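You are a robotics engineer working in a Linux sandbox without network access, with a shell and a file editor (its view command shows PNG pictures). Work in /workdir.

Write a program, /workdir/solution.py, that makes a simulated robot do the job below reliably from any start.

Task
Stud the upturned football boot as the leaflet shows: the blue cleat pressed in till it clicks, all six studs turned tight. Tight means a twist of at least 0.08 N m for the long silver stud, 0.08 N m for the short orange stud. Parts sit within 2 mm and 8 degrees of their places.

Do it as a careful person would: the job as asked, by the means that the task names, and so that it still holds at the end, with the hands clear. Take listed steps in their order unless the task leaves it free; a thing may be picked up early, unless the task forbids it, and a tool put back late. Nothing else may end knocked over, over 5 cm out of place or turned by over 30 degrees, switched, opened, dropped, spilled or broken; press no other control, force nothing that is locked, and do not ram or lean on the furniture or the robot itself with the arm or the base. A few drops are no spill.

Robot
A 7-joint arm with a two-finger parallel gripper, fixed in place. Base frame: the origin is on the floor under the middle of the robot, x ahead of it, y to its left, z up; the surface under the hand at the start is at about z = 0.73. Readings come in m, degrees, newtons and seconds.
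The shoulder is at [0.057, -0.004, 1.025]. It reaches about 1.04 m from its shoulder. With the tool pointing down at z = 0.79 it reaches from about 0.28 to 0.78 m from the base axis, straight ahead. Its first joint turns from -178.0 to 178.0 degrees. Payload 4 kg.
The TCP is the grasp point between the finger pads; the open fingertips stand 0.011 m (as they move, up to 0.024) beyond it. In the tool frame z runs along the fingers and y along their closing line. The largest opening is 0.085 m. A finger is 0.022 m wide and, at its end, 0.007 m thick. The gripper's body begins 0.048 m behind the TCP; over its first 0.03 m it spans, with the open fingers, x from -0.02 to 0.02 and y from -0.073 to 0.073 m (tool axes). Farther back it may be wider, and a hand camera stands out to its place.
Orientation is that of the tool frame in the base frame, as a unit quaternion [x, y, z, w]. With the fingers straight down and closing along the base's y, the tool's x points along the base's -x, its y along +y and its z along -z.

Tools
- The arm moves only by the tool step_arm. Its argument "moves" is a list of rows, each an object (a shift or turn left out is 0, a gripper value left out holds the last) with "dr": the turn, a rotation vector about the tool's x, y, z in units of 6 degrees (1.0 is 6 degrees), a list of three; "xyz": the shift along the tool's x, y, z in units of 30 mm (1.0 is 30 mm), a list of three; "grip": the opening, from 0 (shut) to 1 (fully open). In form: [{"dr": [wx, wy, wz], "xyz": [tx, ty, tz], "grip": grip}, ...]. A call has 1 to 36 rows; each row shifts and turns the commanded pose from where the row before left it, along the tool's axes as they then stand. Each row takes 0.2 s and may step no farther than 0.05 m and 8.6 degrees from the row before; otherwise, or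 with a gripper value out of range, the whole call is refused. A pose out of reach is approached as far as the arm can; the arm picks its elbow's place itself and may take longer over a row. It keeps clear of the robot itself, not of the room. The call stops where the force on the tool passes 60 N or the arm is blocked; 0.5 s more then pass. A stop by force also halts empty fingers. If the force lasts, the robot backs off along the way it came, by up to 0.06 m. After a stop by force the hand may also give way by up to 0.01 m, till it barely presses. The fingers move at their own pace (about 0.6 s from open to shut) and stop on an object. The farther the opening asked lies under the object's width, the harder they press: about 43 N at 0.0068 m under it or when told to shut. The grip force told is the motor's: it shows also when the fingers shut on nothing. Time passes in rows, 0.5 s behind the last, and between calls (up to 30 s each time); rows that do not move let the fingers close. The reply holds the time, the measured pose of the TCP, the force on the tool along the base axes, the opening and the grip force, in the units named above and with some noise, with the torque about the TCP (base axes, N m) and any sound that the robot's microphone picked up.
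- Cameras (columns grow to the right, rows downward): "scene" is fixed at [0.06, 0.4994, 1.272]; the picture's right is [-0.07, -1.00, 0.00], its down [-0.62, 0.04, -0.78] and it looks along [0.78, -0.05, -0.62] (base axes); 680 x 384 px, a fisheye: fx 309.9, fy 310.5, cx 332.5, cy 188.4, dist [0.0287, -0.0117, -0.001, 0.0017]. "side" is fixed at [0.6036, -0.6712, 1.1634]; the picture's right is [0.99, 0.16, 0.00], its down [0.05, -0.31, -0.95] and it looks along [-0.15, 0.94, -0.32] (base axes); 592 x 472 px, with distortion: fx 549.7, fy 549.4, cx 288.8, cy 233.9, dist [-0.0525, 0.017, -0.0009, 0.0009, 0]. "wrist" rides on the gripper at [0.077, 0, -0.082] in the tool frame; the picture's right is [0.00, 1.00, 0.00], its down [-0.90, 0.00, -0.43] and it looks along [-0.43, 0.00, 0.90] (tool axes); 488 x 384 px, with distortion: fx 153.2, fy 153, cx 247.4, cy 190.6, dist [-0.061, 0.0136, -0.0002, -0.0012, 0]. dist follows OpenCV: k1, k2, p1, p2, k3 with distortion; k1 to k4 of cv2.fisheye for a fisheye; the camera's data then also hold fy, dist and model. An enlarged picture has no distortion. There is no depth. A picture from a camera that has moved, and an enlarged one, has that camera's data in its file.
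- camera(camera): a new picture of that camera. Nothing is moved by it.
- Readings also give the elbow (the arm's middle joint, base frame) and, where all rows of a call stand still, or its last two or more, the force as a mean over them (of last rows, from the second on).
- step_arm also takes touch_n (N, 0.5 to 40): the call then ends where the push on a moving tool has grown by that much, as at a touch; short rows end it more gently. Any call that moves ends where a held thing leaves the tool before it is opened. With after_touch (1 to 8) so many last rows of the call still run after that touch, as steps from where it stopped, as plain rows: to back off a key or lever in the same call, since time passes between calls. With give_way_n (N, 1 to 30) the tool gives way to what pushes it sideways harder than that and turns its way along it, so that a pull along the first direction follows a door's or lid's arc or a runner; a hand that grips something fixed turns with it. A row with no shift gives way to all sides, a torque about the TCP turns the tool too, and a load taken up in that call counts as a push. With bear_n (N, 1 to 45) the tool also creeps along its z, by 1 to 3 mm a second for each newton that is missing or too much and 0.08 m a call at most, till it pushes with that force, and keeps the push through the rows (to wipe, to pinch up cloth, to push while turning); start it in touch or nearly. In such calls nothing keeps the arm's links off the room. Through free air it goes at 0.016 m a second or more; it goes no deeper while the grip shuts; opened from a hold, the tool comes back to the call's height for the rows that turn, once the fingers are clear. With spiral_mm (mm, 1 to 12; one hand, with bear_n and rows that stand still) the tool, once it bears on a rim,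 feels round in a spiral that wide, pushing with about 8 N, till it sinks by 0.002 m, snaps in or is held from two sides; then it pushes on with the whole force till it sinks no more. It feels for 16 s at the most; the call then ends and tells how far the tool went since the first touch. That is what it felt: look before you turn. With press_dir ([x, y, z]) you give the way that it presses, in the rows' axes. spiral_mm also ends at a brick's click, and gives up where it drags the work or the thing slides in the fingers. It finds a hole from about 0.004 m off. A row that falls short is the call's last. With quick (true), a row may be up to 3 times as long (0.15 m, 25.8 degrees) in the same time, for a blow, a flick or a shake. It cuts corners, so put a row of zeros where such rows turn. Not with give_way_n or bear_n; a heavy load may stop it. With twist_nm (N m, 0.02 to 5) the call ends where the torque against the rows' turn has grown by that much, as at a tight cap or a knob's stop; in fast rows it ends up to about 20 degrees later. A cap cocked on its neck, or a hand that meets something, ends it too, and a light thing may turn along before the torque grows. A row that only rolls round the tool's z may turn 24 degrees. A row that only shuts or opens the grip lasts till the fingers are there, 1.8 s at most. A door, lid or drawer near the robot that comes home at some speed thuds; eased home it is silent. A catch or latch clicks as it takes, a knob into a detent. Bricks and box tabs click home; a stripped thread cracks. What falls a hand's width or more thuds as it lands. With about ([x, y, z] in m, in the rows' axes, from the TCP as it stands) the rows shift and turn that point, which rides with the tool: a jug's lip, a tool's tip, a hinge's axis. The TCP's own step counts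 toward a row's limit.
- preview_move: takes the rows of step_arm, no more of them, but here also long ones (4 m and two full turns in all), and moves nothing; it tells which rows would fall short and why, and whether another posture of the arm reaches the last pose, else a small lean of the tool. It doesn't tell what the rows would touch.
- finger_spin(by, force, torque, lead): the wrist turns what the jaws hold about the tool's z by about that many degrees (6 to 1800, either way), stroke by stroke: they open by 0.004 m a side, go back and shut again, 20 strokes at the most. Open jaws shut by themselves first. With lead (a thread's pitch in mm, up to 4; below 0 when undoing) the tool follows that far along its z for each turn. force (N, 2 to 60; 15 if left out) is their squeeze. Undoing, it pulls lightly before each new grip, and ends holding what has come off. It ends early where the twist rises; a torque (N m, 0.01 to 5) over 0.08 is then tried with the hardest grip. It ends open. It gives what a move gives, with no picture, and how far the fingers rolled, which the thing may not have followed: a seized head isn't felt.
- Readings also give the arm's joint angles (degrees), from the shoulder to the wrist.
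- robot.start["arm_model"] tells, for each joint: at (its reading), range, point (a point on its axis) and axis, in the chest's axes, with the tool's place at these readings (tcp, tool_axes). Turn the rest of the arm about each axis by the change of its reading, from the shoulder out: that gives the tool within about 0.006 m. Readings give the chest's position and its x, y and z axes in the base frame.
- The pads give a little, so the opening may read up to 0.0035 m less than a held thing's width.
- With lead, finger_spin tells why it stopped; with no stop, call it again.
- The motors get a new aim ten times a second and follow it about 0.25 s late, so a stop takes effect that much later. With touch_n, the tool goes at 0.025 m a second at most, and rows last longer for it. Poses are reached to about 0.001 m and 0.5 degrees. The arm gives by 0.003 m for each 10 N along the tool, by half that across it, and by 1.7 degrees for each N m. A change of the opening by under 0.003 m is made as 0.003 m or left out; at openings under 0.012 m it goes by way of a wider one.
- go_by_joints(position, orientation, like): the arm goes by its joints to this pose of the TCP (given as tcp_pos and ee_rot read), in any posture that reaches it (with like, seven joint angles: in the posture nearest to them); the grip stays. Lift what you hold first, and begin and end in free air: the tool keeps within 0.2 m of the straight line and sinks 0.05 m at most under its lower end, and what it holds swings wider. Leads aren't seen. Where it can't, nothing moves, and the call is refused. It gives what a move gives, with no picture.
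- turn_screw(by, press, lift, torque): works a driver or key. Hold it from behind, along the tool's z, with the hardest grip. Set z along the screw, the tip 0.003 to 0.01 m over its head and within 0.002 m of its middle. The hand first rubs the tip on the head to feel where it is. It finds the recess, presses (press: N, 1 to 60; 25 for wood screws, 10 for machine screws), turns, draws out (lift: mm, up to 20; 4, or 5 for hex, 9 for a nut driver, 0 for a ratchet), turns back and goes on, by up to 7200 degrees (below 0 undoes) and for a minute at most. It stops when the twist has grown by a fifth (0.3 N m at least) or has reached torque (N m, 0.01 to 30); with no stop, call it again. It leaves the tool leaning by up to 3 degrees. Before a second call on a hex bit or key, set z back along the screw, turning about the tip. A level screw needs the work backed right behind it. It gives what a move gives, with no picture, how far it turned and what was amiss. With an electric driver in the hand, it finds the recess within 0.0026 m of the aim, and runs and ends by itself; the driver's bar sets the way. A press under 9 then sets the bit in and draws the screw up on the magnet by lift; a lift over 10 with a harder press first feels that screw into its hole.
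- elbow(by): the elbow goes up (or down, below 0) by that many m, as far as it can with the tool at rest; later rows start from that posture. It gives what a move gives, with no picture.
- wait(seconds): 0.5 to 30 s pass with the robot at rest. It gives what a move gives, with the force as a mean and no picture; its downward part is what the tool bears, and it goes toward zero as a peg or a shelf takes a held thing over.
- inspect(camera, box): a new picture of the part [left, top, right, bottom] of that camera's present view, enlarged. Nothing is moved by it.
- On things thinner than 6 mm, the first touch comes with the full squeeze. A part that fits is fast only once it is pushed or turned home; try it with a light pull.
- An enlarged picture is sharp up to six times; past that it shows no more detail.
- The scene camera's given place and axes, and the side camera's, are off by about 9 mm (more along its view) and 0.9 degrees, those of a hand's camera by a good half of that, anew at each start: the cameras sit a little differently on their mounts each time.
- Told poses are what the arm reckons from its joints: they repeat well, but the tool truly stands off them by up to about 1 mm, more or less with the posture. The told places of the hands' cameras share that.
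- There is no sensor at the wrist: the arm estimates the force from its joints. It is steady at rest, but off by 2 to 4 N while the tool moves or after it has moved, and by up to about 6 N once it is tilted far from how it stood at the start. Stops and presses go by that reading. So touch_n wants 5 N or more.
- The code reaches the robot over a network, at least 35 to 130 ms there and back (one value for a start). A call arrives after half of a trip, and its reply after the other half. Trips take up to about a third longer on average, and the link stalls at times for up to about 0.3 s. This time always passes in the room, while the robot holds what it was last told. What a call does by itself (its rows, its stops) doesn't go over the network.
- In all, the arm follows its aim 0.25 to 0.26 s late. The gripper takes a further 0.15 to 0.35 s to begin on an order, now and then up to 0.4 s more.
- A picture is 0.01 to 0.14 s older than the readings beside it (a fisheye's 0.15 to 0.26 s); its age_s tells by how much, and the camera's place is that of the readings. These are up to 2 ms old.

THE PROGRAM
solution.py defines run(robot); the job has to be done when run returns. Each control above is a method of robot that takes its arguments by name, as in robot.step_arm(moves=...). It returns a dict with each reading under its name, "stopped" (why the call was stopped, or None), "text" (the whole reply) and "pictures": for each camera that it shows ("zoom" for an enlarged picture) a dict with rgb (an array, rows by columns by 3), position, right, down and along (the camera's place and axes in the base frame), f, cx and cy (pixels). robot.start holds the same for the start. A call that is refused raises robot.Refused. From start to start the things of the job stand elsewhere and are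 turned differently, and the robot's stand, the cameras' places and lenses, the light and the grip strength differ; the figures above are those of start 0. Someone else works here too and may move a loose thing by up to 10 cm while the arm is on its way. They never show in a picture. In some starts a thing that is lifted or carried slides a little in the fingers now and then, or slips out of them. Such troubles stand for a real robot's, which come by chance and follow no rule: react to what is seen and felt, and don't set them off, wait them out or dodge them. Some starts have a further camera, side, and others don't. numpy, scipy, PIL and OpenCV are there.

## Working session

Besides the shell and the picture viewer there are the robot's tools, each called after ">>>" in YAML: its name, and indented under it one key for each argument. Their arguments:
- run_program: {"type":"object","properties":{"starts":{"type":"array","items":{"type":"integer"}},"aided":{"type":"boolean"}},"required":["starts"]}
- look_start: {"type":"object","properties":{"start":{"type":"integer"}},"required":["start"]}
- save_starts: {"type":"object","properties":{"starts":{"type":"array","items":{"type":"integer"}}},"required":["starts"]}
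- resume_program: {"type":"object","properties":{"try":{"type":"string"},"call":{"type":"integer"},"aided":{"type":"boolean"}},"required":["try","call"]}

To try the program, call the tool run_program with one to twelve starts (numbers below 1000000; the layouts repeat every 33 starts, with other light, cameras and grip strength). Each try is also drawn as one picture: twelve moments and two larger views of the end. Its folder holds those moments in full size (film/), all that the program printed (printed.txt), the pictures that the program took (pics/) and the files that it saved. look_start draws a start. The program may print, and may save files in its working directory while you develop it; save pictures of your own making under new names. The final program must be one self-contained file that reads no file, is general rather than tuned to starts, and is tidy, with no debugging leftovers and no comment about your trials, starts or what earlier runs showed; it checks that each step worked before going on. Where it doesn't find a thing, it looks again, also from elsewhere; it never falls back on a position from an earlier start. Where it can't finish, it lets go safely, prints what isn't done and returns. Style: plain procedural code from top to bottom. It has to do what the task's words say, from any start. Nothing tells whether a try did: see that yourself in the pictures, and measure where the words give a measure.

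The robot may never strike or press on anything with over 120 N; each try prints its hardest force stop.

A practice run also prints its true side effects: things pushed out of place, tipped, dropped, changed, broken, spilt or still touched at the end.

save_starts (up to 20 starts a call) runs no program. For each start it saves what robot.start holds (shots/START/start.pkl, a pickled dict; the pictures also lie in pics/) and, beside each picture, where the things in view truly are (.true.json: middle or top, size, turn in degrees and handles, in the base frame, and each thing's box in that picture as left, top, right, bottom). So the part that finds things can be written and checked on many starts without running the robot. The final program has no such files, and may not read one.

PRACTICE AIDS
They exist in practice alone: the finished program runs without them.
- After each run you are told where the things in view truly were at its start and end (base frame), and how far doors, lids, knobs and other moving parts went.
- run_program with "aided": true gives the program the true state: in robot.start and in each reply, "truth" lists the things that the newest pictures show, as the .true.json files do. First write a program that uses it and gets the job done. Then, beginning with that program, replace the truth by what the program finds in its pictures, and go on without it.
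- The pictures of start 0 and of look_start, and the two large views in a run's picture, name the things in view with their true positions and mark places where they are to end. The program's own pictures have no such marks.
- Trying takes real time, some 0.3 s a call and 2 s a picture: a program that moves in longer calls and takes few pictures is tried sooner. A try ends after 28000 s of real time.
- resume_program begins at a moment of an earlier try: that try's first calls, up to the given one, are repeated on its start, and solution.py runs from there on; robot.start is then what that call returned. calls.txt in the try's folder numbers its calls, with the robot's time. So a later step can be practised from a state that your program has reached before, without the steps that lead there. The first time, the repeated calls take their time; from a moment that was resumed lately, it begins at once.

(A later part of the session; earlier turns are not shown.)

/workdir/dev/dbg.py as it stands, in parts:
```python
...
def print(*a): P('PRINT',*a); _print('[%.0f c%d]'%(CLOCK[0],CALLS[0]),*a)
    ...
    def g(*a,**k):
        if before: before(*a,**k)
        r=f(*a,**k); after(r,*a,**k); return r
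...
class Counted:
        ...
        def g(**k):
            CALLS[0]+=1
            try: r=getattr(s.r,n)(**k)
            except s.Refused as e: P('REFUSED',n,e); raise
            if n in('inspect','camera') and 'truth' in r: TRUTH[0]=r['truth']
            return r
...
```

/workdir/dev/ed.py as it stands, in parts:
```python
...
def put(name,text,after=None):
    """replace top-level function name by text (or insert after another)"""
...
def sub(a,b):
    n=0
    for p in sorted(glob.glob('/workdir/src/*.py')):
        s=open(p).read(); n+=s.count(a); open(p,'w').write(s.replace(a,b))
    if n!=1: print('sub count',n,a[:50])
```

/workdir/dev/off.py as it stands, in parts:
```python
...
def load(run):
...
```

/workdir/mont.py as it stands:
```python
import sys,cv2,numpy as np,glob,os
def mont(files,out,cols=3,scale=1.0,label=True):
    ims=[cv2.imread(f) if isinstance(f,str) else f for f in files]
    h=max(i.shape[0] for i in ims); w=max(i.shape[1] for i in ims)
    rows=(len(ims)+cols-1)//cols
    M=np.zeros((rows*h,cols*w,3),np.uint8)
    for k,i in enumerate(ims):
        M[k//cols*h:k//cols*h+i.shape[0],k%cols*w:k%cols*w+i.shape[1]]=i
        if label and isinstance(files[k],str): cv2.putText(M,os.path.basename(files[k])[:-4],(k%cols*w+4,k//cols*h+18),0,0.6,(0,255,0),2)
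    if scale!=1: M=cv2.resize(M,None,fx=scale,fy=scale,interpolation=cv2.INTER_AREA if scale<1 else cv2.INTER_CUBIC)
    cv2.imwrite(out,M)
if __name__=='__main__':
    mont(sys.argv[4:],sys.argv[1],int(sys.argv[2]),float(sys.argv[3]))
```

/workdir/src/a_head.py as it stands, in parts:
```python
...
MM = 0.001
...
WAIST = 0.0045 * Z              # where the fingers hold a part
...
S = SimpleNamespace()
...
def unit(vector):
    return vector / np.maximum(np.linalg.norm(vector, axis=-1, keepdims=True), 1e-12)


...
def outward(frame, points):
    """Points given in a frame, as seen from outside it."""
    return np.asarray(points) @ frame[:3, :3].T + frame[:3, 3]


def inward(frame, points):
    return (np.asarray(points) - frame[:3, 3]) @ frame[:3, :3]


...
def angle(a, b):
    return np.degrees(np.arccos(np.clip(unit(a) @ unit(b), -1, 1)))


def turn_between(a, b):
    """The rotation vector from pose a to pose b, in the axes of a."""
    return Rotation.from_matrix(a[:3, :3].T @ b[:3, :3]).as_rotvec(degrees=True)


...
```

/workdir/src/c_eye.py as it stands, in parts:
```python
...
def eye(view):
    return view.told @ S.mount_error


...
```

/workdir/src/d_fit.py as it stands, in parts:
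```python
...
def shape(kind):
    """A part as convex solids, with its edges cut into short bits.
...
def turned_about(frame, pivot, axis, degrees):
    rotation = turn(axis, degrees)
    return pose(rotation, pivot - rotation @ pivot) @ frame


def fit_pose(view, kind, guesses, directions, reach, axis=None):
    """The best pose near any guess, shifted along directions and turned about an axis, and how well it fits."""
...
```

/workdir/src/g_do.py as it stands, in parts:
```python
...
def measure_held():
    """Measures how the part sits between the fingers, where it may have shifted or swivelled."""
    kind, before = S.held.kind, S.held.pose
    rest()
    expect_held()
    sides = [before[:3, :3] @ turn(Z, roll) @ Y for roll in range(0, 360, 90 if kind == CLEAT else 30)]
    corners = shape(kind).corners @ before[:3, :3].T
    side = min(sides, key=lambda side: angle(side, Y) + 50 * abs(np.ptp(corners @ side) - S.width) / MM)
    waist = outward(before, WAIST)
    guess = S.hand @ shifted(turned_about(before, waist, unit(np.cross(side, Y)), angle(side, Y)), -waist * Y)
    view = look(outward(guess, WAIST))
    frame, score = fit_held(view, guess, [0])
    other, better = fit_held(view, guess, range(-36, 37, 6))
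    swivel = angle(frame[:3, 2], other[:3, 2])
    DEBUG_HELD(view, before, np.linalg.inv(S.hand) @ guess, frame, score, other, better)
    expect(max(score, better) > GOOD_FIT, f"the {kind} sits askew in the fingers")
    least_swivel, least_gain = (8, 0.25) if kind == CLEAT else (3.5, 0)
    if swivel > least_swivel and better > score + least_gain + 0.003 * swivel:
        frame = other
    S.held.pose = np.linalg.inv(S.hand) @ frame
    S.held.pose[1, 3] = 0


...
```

```bash
cd /workdir; cat dev/dbg.py; cat dev/mk.sh; cat dev/sim.py; cat dev/h9.py; cat dev/ed.py; cat dev/tr.sh; ls; ls runs | tail -30
```

```text
import pickle, time, traceback
np.set_printoptions(precision=2,suppress=True,linewidth=220)
LOG=[]; T0=time.time(); CLOCK=[0]; CALLS=[0]; TRUTH=[[]]; OUT=open('trace.txt','w'); TURNS=[]
def P(*a): _print('[%4.0f|%4.0f|c%d|v%d]'%(time.time()-T0,CLOCK[0],CALLS[0],len(LOG)-1),*a,file=OUT,flush=True)
_print=print
def print(*a): P('PRINT',*a); _print('[%.0f c%d]'%(CLOCK[0],CALLS[0]),*a)
def wrap(name,after,before=None):
    f=globals()[name]
    def g(*a,**k):
        if before: before(*a,**k)
        r=f(*a,**k); after(r,*a,**k); return r
    globals()[name]=g
class Counted:
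    def __init__(s,r): s.r=r; s.start=r.start; s.Refused=r.Refused
    def __getattr__(s,n):
        def g(**k):
            CALLS[0]+=1
            try: r=getattr(s.r,n)(**k)
            except s.Refused as e: P('REFUSED',n,e); raise
            if n in('inspect','camera') and 'truth' in r: TRUTH[0]=r['truth']
            return r
        return g
def _enl(v,*a):
    v.id=len(LOG); LOG.append(dict(vars(v),rgb=cv2.imencode('.png',v.rgb.astype(np.uint8))[1].tobytes(),t=CLOCK[0],truth=TRUTH[0],call=CALLS[0]))
wrap('enlarge',_enl)
def extra(r):
    return ' | '.join(l for l in r['text'].split('\n') if not l.startswith(('time_s','tcp_pos','ee_rot','wrist_','width','finger_f','joint','elbow','chest','mean force','stops so far')))
def _note(r,*a):
    CLOCK[0]=r['time_s']; S.last=(r['wrist_force'],r['wrist_torque'])
    if extra(r) and CALLS[0]: P('   >',extra(r)[:260],'F',r['wrist_force'])
wrap('note',_note)
def desc(p): return p and '%s(%.1f,%.1f,%.1f)t%db%d/%.2f'%(p.kind.split()[1][0],*inward(S.rack,middle(p))/MM,angle(p.pose[:3,2],Z),wrapped(bearing(p.pose[:3,2])-bearing(S.rack[:3,0])),getattr(p,'score',0))
def hp(h): return h is not None and (round(wrapped(heading_of(h)-bearing(S.rack[:3,0]))),round(np.degrees(np.arctan2(h[2,0],-h[2,2]))),round(np.degrees(np.arcsin(h[2,1]))))
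def true_near(p):
    T=[t for t in TRUTH[0] if 'stud' in t['name'] or 'cleat' in t['name']]
    t=min(T,key=lambda t:np.linalg.norm(t['centre']-p),default=None)
    return t if t and np.linalg.norm(t['centre']-p)<.03 else None
def DEBUG_HELD(view,before,square,frame,score,slid,better):
    k=S.held.kind; m=shape(k).middle; I=np.linalg.inv(view.hand); t=true_near(outward(frame,m))
    d=lambda F:'%s a%.0f'%(outward(F,m)/MM,np.degrees(np.arctan2(F[0,2],-F[2,2])))
    LOG[-1].update(tag='held',kind=k,before=before,square=square)
    P('held w%.1f'%(S.width/MM),'prior',d(square),'fit',d(I@frame),'%.2f'%score,'free',d(I@slid),'%.2f'%better,'TRUE',t and (inward(view.hand,t['centre'])/MM,t['tilt'],round(angle(frame[:3,2],Z))))
def DEBUG_TURN(turned,axis,flats):
    TURNS.append((len(S.fitted),turned,axis,flats,S.width,S.squeeze,S.hand,S.last,CLOCK[0]))
def _ident(r,view,spot,kind):
    t=true_near(spot); LOG[view.id].update(tag='part',kind=kind,spot=spot,found=r)
    P('identify',kind.split()[1],(inward(S.rack,spot)/MM).round(),desc(r),'TRUE',t and (t['name'].split()[1],r and (middle(r)-t['centre'])/MM,t['tilt']))
wrap('identify',_ident)
wrap('measure_bench',lambda r:P('bench',S.mount_error[:3,3]/MM,turn_between(pose(),S.mount_error),round(S.focal_error,4),'rack',S.rack[:3,3]/MM,round(bearing(S.rack[:3,0]),2),'boot',inward(S.rack,S.boot[:3,3])/MM,round(bearing(S.boot[:3,0]),2)))
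wrap('fit_mount',lambda r,*a:P('fit',r))
wrap('find_leaflet',lambda r:P('leaflet %.2f'%r,S.leaflet is not None and inward(S.rack,S.leaflet[:3,3])/MM))
wrap('travel',lambda r,g:r or P('NO WAY',hp(g)))
wrap('survey',lambda r,k:P('survey',*map(desc,S.parts)))
wrap('plan_work',lambda r,*a:P('work',r))
wrap('next_move',lambda r,*a:P('NO MOVE') if r is None else P('move',r[0],desc(r[1]),hp(r[2]),hp(r[3]),r[3] is not None and inward(S.rack,r[3][:3,3])/MM))
wrap('pick',lambda r,*a:P('pick',r,'w%.1f'%(S.width/MM)))
wrap('settle',lambda r,g,*a:np.linalg.norm((S.hand-g)[:2,3])>.0006 and P('settle miss',(S.hand-g)[:3,3]/MM))
wrap('touch_down',lambda r,p:P('touch %.2f'%(r/MM),'off',((S.hand@S.held.pose)-p)[:2,3]/MM,hp(S.hand)))
wrap('feel_in',lambda r,p:P('in %.2f'%(held_height(p)/MM),'off',((S.hand@S.held.pose)-p)[:2,3]/MM))
wrap('run_down',lambda r,s,w:P('ran',round(r),'total',round(w.turned)))
def dump():
    pickle.dump(dict(views=LOG,turns=TURNS,S={k:v for k,v in vars(S).items() if k not in('robot','hand_shapes')}),open('log.pkl','wb'))
_run=run
def run(robot):
    try: _run(Counted(robot))
    except Exception: P(traceback.format_exc()); _print('CRASH',traceback.format_exc()[-300:])
    finally: P('END'); _print('end t=%.0f real=%.0f calls=%d views=%d fitted=%d'%(CLOCK[0],time.time()-T0,CALLS[0],len(LOG),len(S.fitted))); dump()
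import copy
SNAPS={}
def snap(name):
    def before(*a,**k): SNAPS[(name,CALLS[0])]=copy.deepcopy(({k:v for k,v in vars(S).items() if k not in('robot','hand_shapes','lens')},a)); P('@',name)
    wrap(name,lambda *a,**k:None,before)
for _n in ('survey','come_to','rake','shift_leaflet','stand_in_rack','fit_part','set_in','press_cleat','screw_stud'):
    if _n in globals(): snap(_n)
def dump():
    pickle.dump(dict(views=LOG,turns=TURNS,snaps=SNAPS,S={k:v for k,v in vars(S).items() if k not in('robot','hand_shapes')}),open('log.pkl','wb'))
def restore(robot,run,name=None,call=None):
    L=pickle.load(open(f'/workdir/runs/{run}/log.pkl','rb')); vars(S).update(L['S']); a=None
    if name: st,a=L['snaps'][(name,call)]; vars(S).update(st); CALLS[0]=call
    S.robot,S.hand_shapes=robot,{}; note(robot.start)
    if not name: S.aim=S.hand
    return a
def short(full=lambda work:False):
    global screw_stud
    whole=screw_stud
    def screw_stud(kind,work):
        if full(work): return whole(kind,work)
        stud=standing_part(kind,work); expect(stud is not None,'did not stay in socket'); return stud
#!/bin/sh
cd /workdir; cat src/*.py dev/dbg.py > solution.py; printf '%s\n' "$@" >> solution.py; python3 -m pyflakes solution.py 2>/dev/null | head; python3 -c "import ast;ast.parse(open('solution.py').read())"
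exec(open('/workdir/dev/off.py').read())
import time,collections
RK=pickle.load(open('/workdir/dev/racks.pkl','rb'))
KIND=lambda n: CLEAT if 'cleat' in n else SILVER if 'silver' in n else ORANGE
def swing(goal,j): S.aim=S.hand=goal; S.joints=j; return {'stopped':None}
def go(goal):
    j=solve_joints(goal,S.joints); expect(j is not None,'IK slide'); S.aim=S.hand=goal; S.joints=j
def rest(): pass
def grip(w): S.width=w
def slide(g,*a,**k): go(g)
def come_down(g): go(g)
def find_leaflet(): S.leaflet=pose(turn(Z,-3)@S.leaflet[:3,:3],outward(S.leaflet,[-.027,0,0])); S.boxes=furniture()
def setup(s,rnd=None):
    st=pickle.load(open(f'/workdir/shots/{s}/start.pkl','rb')); set_up(SimpleNamespace(start=st,Refused=KeyError))
    S.rack=RK[s]; S.boot=S.rack@pose(place=[0,.158,.117]); T=things(s)
    L=[t for t in T if 'leaf' in t['name']]
    F=pose(turn(Z,L[0]['yaw']),np.r_[L[0]['centre'][:2],.73]) if L else S.rack@pose(place=[-.38,.13,-.016])
    S.leaflet=F@pose(turn(X,-29),[.21,-.0965,.002]) if L else RK[100+s]; S.boxes=furniture()
    for t in T:
        if 'stud' in t['name'] or 'cleat' in t['name']:
            k=KIND(t['name']); c=np.array(t['centre']); tilt=t['tilt']; yaw=t['yaw']-(90 if k==CLEAT else 0)
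            if rnd is not None:
                while True:
                    c=outward(S.rack,[rnd.uniform(-.21,.21),rnd.uniform(-.05,.1),0]); yaw=rnd.uniform(0,360)
                    tilt,roll,_=RESTS[k][rnd.choice(4,p=[.85,.07,.05,.03])]
                    F=resting(k,turn(Z,yaw)@turn(Y,tilt)@turn(Z,roll),c,.73)
                    if gaps(outward(F,shape(k).corners),S.boxes[1:]).min()>0 and all(np.linalg.norm(middle(p)-c)>.03 for p in S.parts) and np.hypot(*c[:2])<.8: break
            elif tilt==0: F=pose(turn(Z,yaw),min(rack_holes(k),key=lambda h:np.linalg.norm(h-c)))
            else: F=resting(k,turn(Z,yaw)@turn(Y,90 if abs(tilt-90)<5 else tilt)@turn(Z,RESTS[k][0][1]),c,.73)
            S.parts.append(SimpleNamespace(kind=k,pose=F))
    g=viewpoint(outward(S.rack,[0,.07,0]),bearing(S.rack[:3,0])+90,25,.38,5); swing(g,posture(g)); S.width=.03
def desc(p): return '%s(%d,%d)t%db%d'%(p.kind.split()[1][0],*inward(S.rack,middle(p))[:2]/MM,angle(p.pose[:3,2],Z),wrapped(bearing(p.pose[:3,2])-bearing(S.rack[:3,0])))
def hp(h): return (round(wrapped(heading_of(h)-bearing(S.rack[:3,0]))),round(np.degrees(np.arcsin(h[2,0]))),round(np.degrees(np.arcsin(h[2,1]))))
def sim(s,rnd=None):
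    setup(s,rnd); log=''; t0=time.time()
    try:
      for kind,target in JOBS:
        for st in [(0, 0.03, 0), (-0.14, 0.03, 0), (0.16, 0.03, 0)][:3 if kind==CLEAT else 1]:
            if not watch(outward(S.rack,st),.27): log+='[nowatch %s]'%st[0]
        work=plan_work(kind,outward(S.boot,target)) or shift_leaflet() and plan_work(kind,outward(S.boot,target)); expect(work,'no work')
        for n in range(5):
            parts=[p for p in S.parts if p.kind==kind]; part=parts[0]
            move=next_move(parts,work) or shift_leaflet() and next_move(parts,work); expect(move,'no move'); deed,part,hand,put=move; S.width=opening_for(part,hand); d=desc(part)
            if deed=='rake':
                S.width=RAKE_OPENING; expect(travel(backed_off(hand)),'way to rake'); go(hand); go(put); go(backed_off(put)); part.pose=shifted(part.pose,(put-hand)[:3,3]/1.1); log+='R'+d+str(hp(hand))+desc(part); continue
            expect(travel(backed_off(hand)),'way to part'); go(hand)
            S.parts=[p for p in S.parts if p is not part]; S.held=SimpleNamespace(kind=part.kind,pose=np.linalg.inv(hand)@part.pose); S.width-=.007
            go(backed_off(hand))
            if put is not None:
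                expect(travel(backed_off(put)),'way to put'); F=put@S.held.pose; log+='L' if part.kind==kind else 'N'
                tilt=angle(F[:3,2],Z)
                if 70<tilt<110: F=resting(part.kind,turn(Z,bearing(F[:3,2]))@turn(Y,90)@turn(Z,RESTS[part.kind][0][1]),outward(F,shape(part.kind).middle),.73)
            elif is_upright(part): break
            else:
                F=rack_place(kind,S.held.pose,S.width+.005,obstacles())
                if F is None and kind==CLEAT: log+='D'; break
                expect(F is not None,'rack place')
                expect(travel(holding_at(F,.026)),'way to rack'); go(holding_at(F,.002)); go(backed_off(S.hand)); log+='S'
            S.parts.insert(0,SimpleNamespace(kind=part.kind,pose=F)); S.held=None
        else: raise RuntimeError('loop')
        sock=outward(S.boot,target)
        place=pose(S.boot[:3,:3]@turn(Z,work.heading-heading_of(np.linalg.inv(S.held.pose))),sock); log+='/%d%s'%(work.lean,'\''*(work.stroke==60))
        if kind==CLEAT: place=slot_place(kind,S.held.pose,S.width+.005,obstacles()); expect(place is not None,'slot')
        expect(travel(holding_at(place,.026) if kind==CLEAT else withdrawn(holding_at(place),.028)),'way to boot'); go(holding_at(place)); go(backed_off(S.hand)); S.held=None; S.width=.025
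        expect(travel(withdrawn(pose(S.boot[:3,:3],sock)@top_hold(work.heading-work.stroke/2,work.lean),.035)),'way over')
        S.fitted.append(SimpleNamespace(kind=kind,pose=place)); log+=' '
    except RuntimeError as e: log+=' FAIL %s %s'%(e,desc(part)+' want '+' '.join(map(desc,parts)))
    return '%d %s %.0fs'%(s,log+' SHIFTED'*S.leaflet_shifted,time.time()-t0)
def job(a): return sim(a%33,np.random.default_rng(a) if a>=33 else None)
if __name__=='__main__':
    from multiprocessing import Pool
    cv2.setNumThreads(1)
    for r in Pool(2).imap_unordered(job,eval(sys.argv[1])): print(r,flush=True)
__name__='x'
exec(open('/workdir/dev/f1.py').read())
for run in sys.argv[1:]:
  for v in load(run):
    if getattr(v,'tag','')!='held': continue
    guess=v.hand@v.square; m=shape(v.kind).middle; S.held=SimpleNamespace(kind=v.kind)
    T=min(v.truth,key=lambda t:np.linalg.norm(t['centre']-outward(guess,m))); true=inward(v.hand,T['centre'])/MM; pri=outward(v.square,m)/MM
    if np.linalg.norm((true-pri)[[0,2]])<2.2 and T['tilt'] in (0,1,2,90): continue
    I=np.linalg.inv(v.hand); d=lambda F:'%s a%.0f'%((outward(F,m)/MM-true)[[0,2]].round(1),np.degrees(np.arctan2(F[0,2],-F[2,2])))
    f,s=fit_held(v,guess,[0]); g,b=fit_held(v,guess,range(-36,37,6))
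    print(run[9:],v.id,v.kind[:6],'prior',d(v.square),'| nom',d(I@f),'%.2f'%s,'| free',d(I@g),'%.2f'%b,'| tilt',T['tilt'],round(angle(g[:3,2],Z)))
import re,glob
def put(name,text,after=None):
    """replace top-level function name by text (or insert after another)"""
    for p in sorted(glob.glob('/workdir/src/*.py')):
        s=open(p).read()
        m=re.search(r'^(@lru_cache\n)?def %s\(.*?(?=\n\n\n|\Z)'%(after or name),s,re.S|re.M)
        if m:
            end='\n' if m.end()==len(s) else ''
            new=(m.group(0).rstrip('\n')+'\n\n\n' if after else '')+text.strip('\n')+end
            s=s[:m.start()]+new+s[m.end():] if text.strip() else s[:m.start()]+s[m.end()+3:]
            open(p,'w').write(s); return
    raise SystemExit('no '+name)
def sub(a,b):
    n=0
    for p in sorted(glob.glob('/workdir/src/*.py')):
        s=open(p).read(); n+=s.count(a); open(p,'w').write(s.replace(a,b))
    if n!=1: print('sub count',n,a[:50])
#!/bin/sh
# usage: tr.sh run from_call to_call [width]
awk -F'|' -v a=$2 -v b=$3 '{c=substr($3,2)+0; if(c>=a&&c<=b) print}' /workdir/runs/$1/trace.txt | grep -v -e '] @' -e '> stops so far: [0-9]* F' -e 'settle miss' -e '] fit \[' | cut -d'|' -f3- | sed -e 's/array//g' -e 's/  */ /g' | cut -c1-${4:-170}
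dev
mont.py
pics
runs
shots
solution.py
src
start0
v
018_start0
018_start1
018_start3
018_start4
018_start6
018_start7
019_start1
019_start6
020_start6
021_start18
022_start14
022_start24
022_start27
022_start32
023_start14
023_start18
023_start20
023_start24
024_start35
024_start36
024_start38
024_start41
024_start42
024_start43
024_start44
024_start45
024_start46
024_start48
024_start50
024_start57
```

```bash
cd /workdir; cat dev/f1.py dev/off.py; export OMP_NUM_THREADS=1; ls runs; (timeout 550 python3 dev/h9.py 024_start35 024_start36 024_start38 024_start41 024_start42 024_start43 > v/h9a.txt 2>&1 & timeout 550 python3 dev/h9.py 024_start44 024_start45 024_start46 024_start48 024_start50 024_start57 > v/h9b.txt 2>&1; wait); cat v/h9a.txt v/h9b.txt
```

```text
exec(open('/workdir/dev/off.py').read())
import time
KIND=lambda n: CLEAT if 'cleat' in n else SILVER if 'silver' in n else ORANGE
def draw(v,kind,F,half=80,s=2):
    c=project(v,outward(F,shape(kind).middle)).round().astype(int)
    im=cv2.resize(cv2.getRectSubPix(bgr(v),(2*half+1,2*half+1),tuple(map(float,c))),None,fx=s,fy=s,interpolation=cv2.INTER_CUBIC)
    p,sp=visible_edges(v,kind,F)
    for q in (project(v,p)-c+half+.5)*s-.5: cv2.circle(im,tuple((q*16).astype(int)),14,(0,255,0),-1,cv2.LINE_AA,4)
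    return im
if __name__=='__main__':
  ims=[]; rng=np.random.default_rng(0)
  for s in (0,2,16):
    V=load(f'012_start{s}')
    for v in V:
        if getattr(v,'tag','')!='part': continue
        t=v.truth; k=KIND(t['name']); c=np.array(t['centre'])+rng.uniform(-3,3,3)*MM; t0=time.time()
        lev=S.rack[2,3]-.016
        G=[resting(k,turn(Z,y)@turn(Y,tilt)@turn(Z,roll),c,lev) for tilt,roll,per in RESTS[k] for y in range(0,per,10)]
        if t['tilt']==0: G+=[resting(k,turn(Z,y),c,lev+.01) for y in range(0,60,10)]
        F,sc=fit_pose([v],k,G,[X,Y],.008,[Z])
        print(s,k,'%.2f'%sc,(outward(F,shape(k).middle)-t['centre'])/MM,round(angle(F[:3,2],Z)),t['tilt'],round(wrapped(bearing(F[:3,2])-t['yaw']),1),'%.1fs'%(time.time()-t0))
        ims.append(draw(v,k,F))
  mont(ims,'v/a.png',6,.9)
import sys,pickle,json,glob,os
sys.path.insert(0,'/workdir')
for f in sorted(glob.glob('/workdir/src/*.py')): exec(compile(open(f).read(),f,'exec'))
from mont import mont
np.set_printoptions(precision=2,suppress=True,linewidth=200)
def load(run):
    L=pickle.load(open(f'/workdir/runs/{run}/log.pkl','rb'))
    vars(S).clear(); vars(S).update(L['S']); S.hand_shapes={}
    V=[]
    for v in L['views']:
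        v=dict(v)
        if isinstance(v['rgb'],bytes): v['rgb']=cv2.imdecode(np.frombuffer(v['rgb'],np.uint8),1)
        v['rgb']=v['rgb'].astype(np.float32); V.append(SimpleNamespace(**v))
    return V
def bgr(v): return np.ascontiguousarray(np.clip(getattr(v,'rgb',v),0,255).astype(np.uint8)[...,::-1])
def things(s):
    T={}
    for f in glob.glob(f'/workdir/shots/{s}/pics/*.true.json'):
        for t in json.load(open(f))['things']: T[(t['name'],tuple(t['centre']))]=t
    return list(T.values())
def wide(pic,scale=1.0):
    K=np.array([[pic['f'],0,pic['cx']],[0,pic.get('fy',pic['f']),pic['cy']],[0,0,1]])
    K2=K.copy(); K2[1,1]=K2[0,0]; K2[:2]*=scale
    h,w=pic['rgb'].shape[:2]; size=(int(w*scale),int(h*scale)); d=np.array(pic.get('dist',np.zeros(5)),float)
    m=(cv2.fisheye if len(d)==4 else cv2).initUndistortRectifyMap(K,d,np.eye(3),K2,size,cv2.CV_32FC1)
    return SimpleNamespace(rgb=cv2.remap(pic['rgb'],*m,1).astype(np.float32),told=told_frame(pic),f=K2[0,0],centre=K2[:2,2])
def poly(im,v,pts,col=(0,255,0),closed=True,s=1):
    cv2.polylines(im,[np.round(((project(v,pts)+.5)*s-.5)*16).astype(np.int32)],closed,col,1,cv2.LINE_AA,4)
003_start0
004_start0
005_start0
006_start0
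007_start0
008_start0
009_start0
010_start0
011_start0
012_start0
012_start16
012_start2
013_start28
014_start0
015_start0
015_start1
015_start3
015_start6
016_start6
017_start0
018_start0
018_start1
018_start3
018_start4
018_start6
018_start7
019_start1
019_start6
020_start6
021_start18
022_start14
022_start24
022_start27
022_start32
023_start14
023_start18
023_start20
023_start24
024_start35
024_start36
024_start38
024_start41
024_start42
024_start43
024_start44
024_start45
024_start46
024_start48
024_start50
024_start57
36 61 long s prior [0.1 4. ] a90 | nom [-3.6  4. ] a90 0.70 | free [-4.4  4.4] a96 0.93 | tilt 3 6
36 103 long s prior [ 0.2 -2.4] a0 | nom [0.2 0.2] a0 1.18 | free [-0.1  0.6] a-0 1.19 | tilt 0 1
36 182 short  prior [1.2 3.8] a90 | nom [-3.9  3.8] a90 0.98 | free [-3.8  3.8] a89 1.00 | tilt 0 1
38 44 blue c prior [-2.1  1.1] a82 | nom [-2.   1.1] a82 1.45 | free [-2.1  1.1] a84 1.66 | tilt 90 92
38 45 blue c prior [-0.1  2.6] a82 | nom [0.1 2.8] a82 1.59 | free [0.2 2.7] a83 1.64 | tilt 0 1
38 64 blue c prior [1.  2.1] a82 | nom [1.2 2.2] a82 1.61 | free [1.1 2.3] a82 1.66 | tilt 0 0
38 81 blue c prior [-2.7  2.2] a82 | nom [-2.8  2. ] a82 1.53 | free [-2.8  1.9] a85 1.68 | tilt 90 92
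38 82 blue c prior [-0.5  3.1] a82 | nom [-0.2  3.4] a82 1.46 | free [-0.1  3.2] a83 1.56 | tilt 0 1
38 203 short  prior [0.4 2.2] a90 | nom [0.3 2.1] a90 1.36 | free [0.4 2.1] a89 1.46 | tilt 0 1
43 123 short  prior [0.6 3.4] a90 | nom [-2.3  3.4] a90 1.12 | free [-2.2  3.3] a90 1.13 | tilt 1 0
50 46 blue c prior [-0.8 -1.4] a22 | nom [-0.5 -1.2] a22 1.23 | free [-0.3 -1.2] a20 1.35 | tilt 24 4
50 47 blue c prior [-0.6 -0.6] a22 | nom [-1.1 -0.9] a22 1.14 | free [-0.8 -0.8] a19 1.30 | tilt 22 4
50 48 blue c prior [-1.4 -0.9] a22 | nom [-1.4 -0.9] a22 1.16 | free [-1.2 -0.8] a19 1.29 | tilt 22 4
50 62 blue c prior [ 0.5 -3.8] a-0 | nom [ 0.5 -0.4] a-0 1.05 | free [ 0.1 -1.3] a18 1.27 | tilt 0 18
50 64 blue c prior [ 0.8 -2.3] a24 | nom [ 0.7 -2.4] a24 1.21 | free [ 0.8 -2.3] a21 1.29 | tilt 21 1
50 65 blue c prior [ 1.  -2.6] a24 | nom [ 0.9 -2.7] a24 1.14 | free [ 1.2 -2.6] a19 1.32 | tilt 20 2
50 66 blue c prior [ 0.9 -1.8] a24 | nom [ 0.4 -2.2] a24 1.09 | free [ 0.8 -2. ] a20 1.33 | tilt 19 1
50 80 blue c prior [ 0.1 -2.3] a-0 | nom [0.1 0.5] a-0 1.08 | free [-0.3  0.8] a7 1.17 | tilt 0 7
50 82 blue c prior [ 0.2 -2. ] a23 | nom [-0.3 -2.4] a23 1.24 | free [-0.1 -2.3] a19 1.31 | tilt 24 3
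50 83 blue c prior [-0.1 -2. ] a23 | nom [-0. -2.] a23 1.30 | free [ 0.2 -1.8] a18 1.45 | tilt 22 4
50 84 blue c prior [ 0.  -1.9] a23 | nom [-0.4 -2.2] a23 1.23 | free [-0.2 -2.1] a19 1.39 | tilt 23 4
50 123 long s prior [-0.5 -2.2] a0 | nom [-0.5 -0.1] a0 1.18 | free [-0.5 -0.1] a0 1.18 | tilt 0 0
50 157 short  prior [0.1 3.5] a90 | nom [-3.   3.5] a90 0.93 | free [-3.5  3.4] a94 1.05 | tilt 2 4
50 169 short  prior [0.1 1.5] a82 | nom [-1.1  1.7] a82 0.82 | free [-1.4  1.6] a84 0.89 | tilt 4 2
```

```bash
cd /workdir; export OMP_NUM_THREADS=1; cat > /tmp/e.py <<'EOF'
exec(open('/workdir/dev/ed.py').read())
put('fit_held','''
def fit_held(view, guess, has_rolled, tilts):
    """The best pose of the held part near a guess, and its fit.

    A picture shows only the part of a shift that is across the line of sight. A part that has rolled is taken
    to have gone across its own axis; any other, if it has clearly shifted that way, to have slid downward.
    """
    waist, closing = outward(guess, WAIST), view.hand[:3, 1]
    across, down = unit(np.cross(closing, waist - eye(view)[:3, 3])), unit(closing[2] * closing - Z)
    guesses = [turned_about(guess, waist, closing, tilt) for tilt in tilts]
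    for way in [np.cross(closing, guess[:3, 2])] if has_rolled else [across, down]:
        frame, score = fit_pose(view, S.held.kind, guesses, [way, closing / 8], 0.008, closing if len(tilts) > 1 else None)
        if (outward(frame, WAIST) - waist) @ across * (across @ down) < 0.0004:
            break
    return frame, score
''')
sub('''    frame, score = fit_held(view, guess, [0])
    other, better = fit_held(view, guess, range(-36, 37, 6))
''','''    frame, score = fit_held(view, guess, angle(side, Y) > 15, [0])
    other, better = fit_held(view, guess, angle(side, Y) > 15, range(-36, 37, 6))
''')
EOF
python3 /tmp/e.py
cat > dev/h9.py <<'EOF'
__name__='x'
exec(open('/workdir/dev/f1.py').read())
for run in sys.argv[1:]:
  for v in load(run):
    if getattr(v,'tag','')!='held': continue
    guess=v.hand@v.square; m=shape(v.kind).middle; S.held=SimpleNamespace(kind=v.kind)
    T=min(v.truth,key=lambda t:np.linalg.norm(t['centre']-outward(guess,m))); true=inward(v.hand,T['centre'])/MM; pri=outward(v.square,m)/MM
    rolled=np.linalg.norm(turn_between(v.before,v.square))>15
    if not rolled: continue
    I=np.linalg.inv(v.hand); d=lambda F:'%s a%.0f'%((outward(F,m)/MM-true)[[0,2]].round(1),np.degrees(np.arctan2(F[0,2],-F[2,2])))
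    f,s=fit_held(v,guess,rolled,[0]); g,b=fit_held(v,guess,rolled,range(-36,37,6))
    print(run[9:],v.id,v.kind[:6],'w%.1f'%(v.width/MM),'prior',d(v.square),'| nom',d(I@f),'%.2f'%s,'| free',d(I@g),'%.2f'%b,'| tilt',T['tilt'],round(angle(g[:3,2],Z)))
EOF
(timeout 550 python3 dev/h9.py 024_start35 024_start36 024_start38 024_start41 024_start42 024_start43 > v/h9a.txt 2>&1 & timeout 550 python3 dev/h9.py 024_start44 024_start45 024_start46 024_start48 024_start50 024_start57 > v/h9b.txt 2>&1; wait); cat v/h9a.txt v/h9b.txt
```

```text
36 61 long s w16.0 prior [0.1 4. ] a90 | nom [0.1 0.4] a90 0.93 | free [0.1 0.2] a92 1.01 | tilt 3 2
36 182 short  w15.6 prior [1.2 3.8] a90 | nom [ 1.2 -1.9] a90 1.05 | free [ 1.2 -1.2] a87 1.20 | tilt 0 3
43 123 short  w16.0 prior [0.6 3.4] a90 | nom [0.6 0.2] a90 1.25 | free [0.6 0.3] a89 1.28 | tilt 1 1
50 157 short  w15.9 prior [0.1 3.5] a90 | nom [0.1 0.1] a90 1.10 | free [ 0.1 -0.2] a91 1.12 | tilt 2 1
```

```bash
cd /workdir; export OMP_NUM_THREADS=1; sed -i 's/^def swing(goal,j):/def swing(goal,first,j):/; s/swing(g,posture(g))/swing(g,None,posture(g))/' dev/sim.py; nohup python3 dev/sim.py "range(33)" > v/sim.txt 2>&1 &
sleep 570; cat /workdir/v/sim.txt
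```

```text
1 S/0 S/0' S/0 S/0' S/0 LS/0' LS/0  64s
0 LS/0 LS/0' LS/0 LS/0' LS/0 LS/0' LS/0  131s
2 S/10 LS/0' LS/0 /25' LS/0 LS/20' LS/10'  93s
3 LS/0 S/0' LS/0 S/0' S/0 S/0' LS/0  92s
4 S/0 LS/0' LS/0 LS/0' LS/0 LS/0 LS/0  121s
5 LLS/10 LS/30' LS/0 S/25' LS/0 LS/20' LS/10'  97s
6 LS/0 S/0' LS/0 S/0' S/0 LS/0' LS/0  87s
7 S/0 S/0' LS/0 S/0' LS/0 LS/0 LS/0  88s
8 LS/0 S/0' S/0 S/0' S/0 S/0 LS/0  71s
9 S/0 S/0' S/0 S/0' S/0 LS/0' LS/0  66s
10 LS/0 LS/0' LS/0 S/0' S/0 LS/0' LS/0  95s
11 LS/10 S/0' S/0 S/0' LS/0 LS/20' LS/0  69s
```

```bash
sleep 575; cat /workdir/v/sim.txt | tail -n +13
```

```text
13 LS/10 S/0' S/0 S/25' S/0 LS/20' LS/10'  61s
12 S/0 S/0' LS/0 S/0' S/0 LS/0 LS/0  74s
14 S/15 LS/35' LS/0' S/25' S/10' LS/20' LS/15'  SHIFTED 83s
15 LS/0 LS/0' LS/0 S/0' LS/0 LS/0' LS/0  98s
16 LS/0 S/0' LS/0 S/0' S/0 LS/0' LS/0  91s
17 S/0 S/0' LS/0 S/0' LS/0 LS/0' LS/0  91s
18 LS/10 S/0' LS/0 LS/25' LS/0 LS/20' LS/10'  95s
19 LS/0 LS/20' LS/15' S/0 LS/0 LS/0' LS/0  98s
20 LS/0 S/0' Rs(-138,90)t104b74(120, 40, 0)s(-108,38)t104b74LS/0 S/0' S/0 LS/0' LS/0  106s
21 LS/10 S/0' S/0 LS/25' LS/0 LS/20' LS/10'  94s
22 S/0 S/0' LS/0 S/0' S/0 LS/15' LS/0  90s
23 S/0 S/0' LS/0 S/0' S/0 LS/0' LS/0  93s
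```

```bash
sleep 480; cat /workdir/v/sim.txt | tail -n +22
```

```text
21 LS/10 S/0' S/0 LS/25' LS/0 LS/20' LS/10'  94s
22 S/0 S/0' LS/0 S/0' S/0 LS/15' LS/0  90s
23 S/0 S/0' LS/0 S/0' S/0 LS/0' LS/0  93s
24 LS/10 S/0' LS/0 /25' S/0 LS/20' LS/10'  SHIFTED 93s
25 S/10 LS/0' LS/0 S/25' LS/0 LS/20' LS/10'  85s
26 LS/0 LS/0' LS/0 S/0' S/0 S/0 LS/0  81s
27 D/0 S/20' LS/10' S/25' S/0 LS/0' LS/0  80s
28 LS/0 LS/0' LS/0 S/0' S/0 S/10' S/0  71s
29 LS/10 LS/0' LS/0 S/25' LS/0 LS/20' LS/10'  89s
30 LS/0 LS/0' LS/0 S/0' S/0 LS/0' LS/0  91s
31 S/0 LS/30' LS/0' S/0' S/0 S/0' LS/0  83s
32 LD/0 LS/25' Rs(-149,85)t90b52(105, 40, 0)s(-149,45)t90b52LS/10' LS/25' LS/0 Ro(29,84)t90b56(60, 50, 0)o(0,32)t90b56LS/0' LS/0  136s
```

```bash
cd /workdir; sh dev/mk.sh "short()"; tail -3 solution.py
```

```text
        if full(work): return whole(kind,work)
        stud=standing_part(kind,work); expect(stud is not None,'did not stay in socket'); return stud
short()
```

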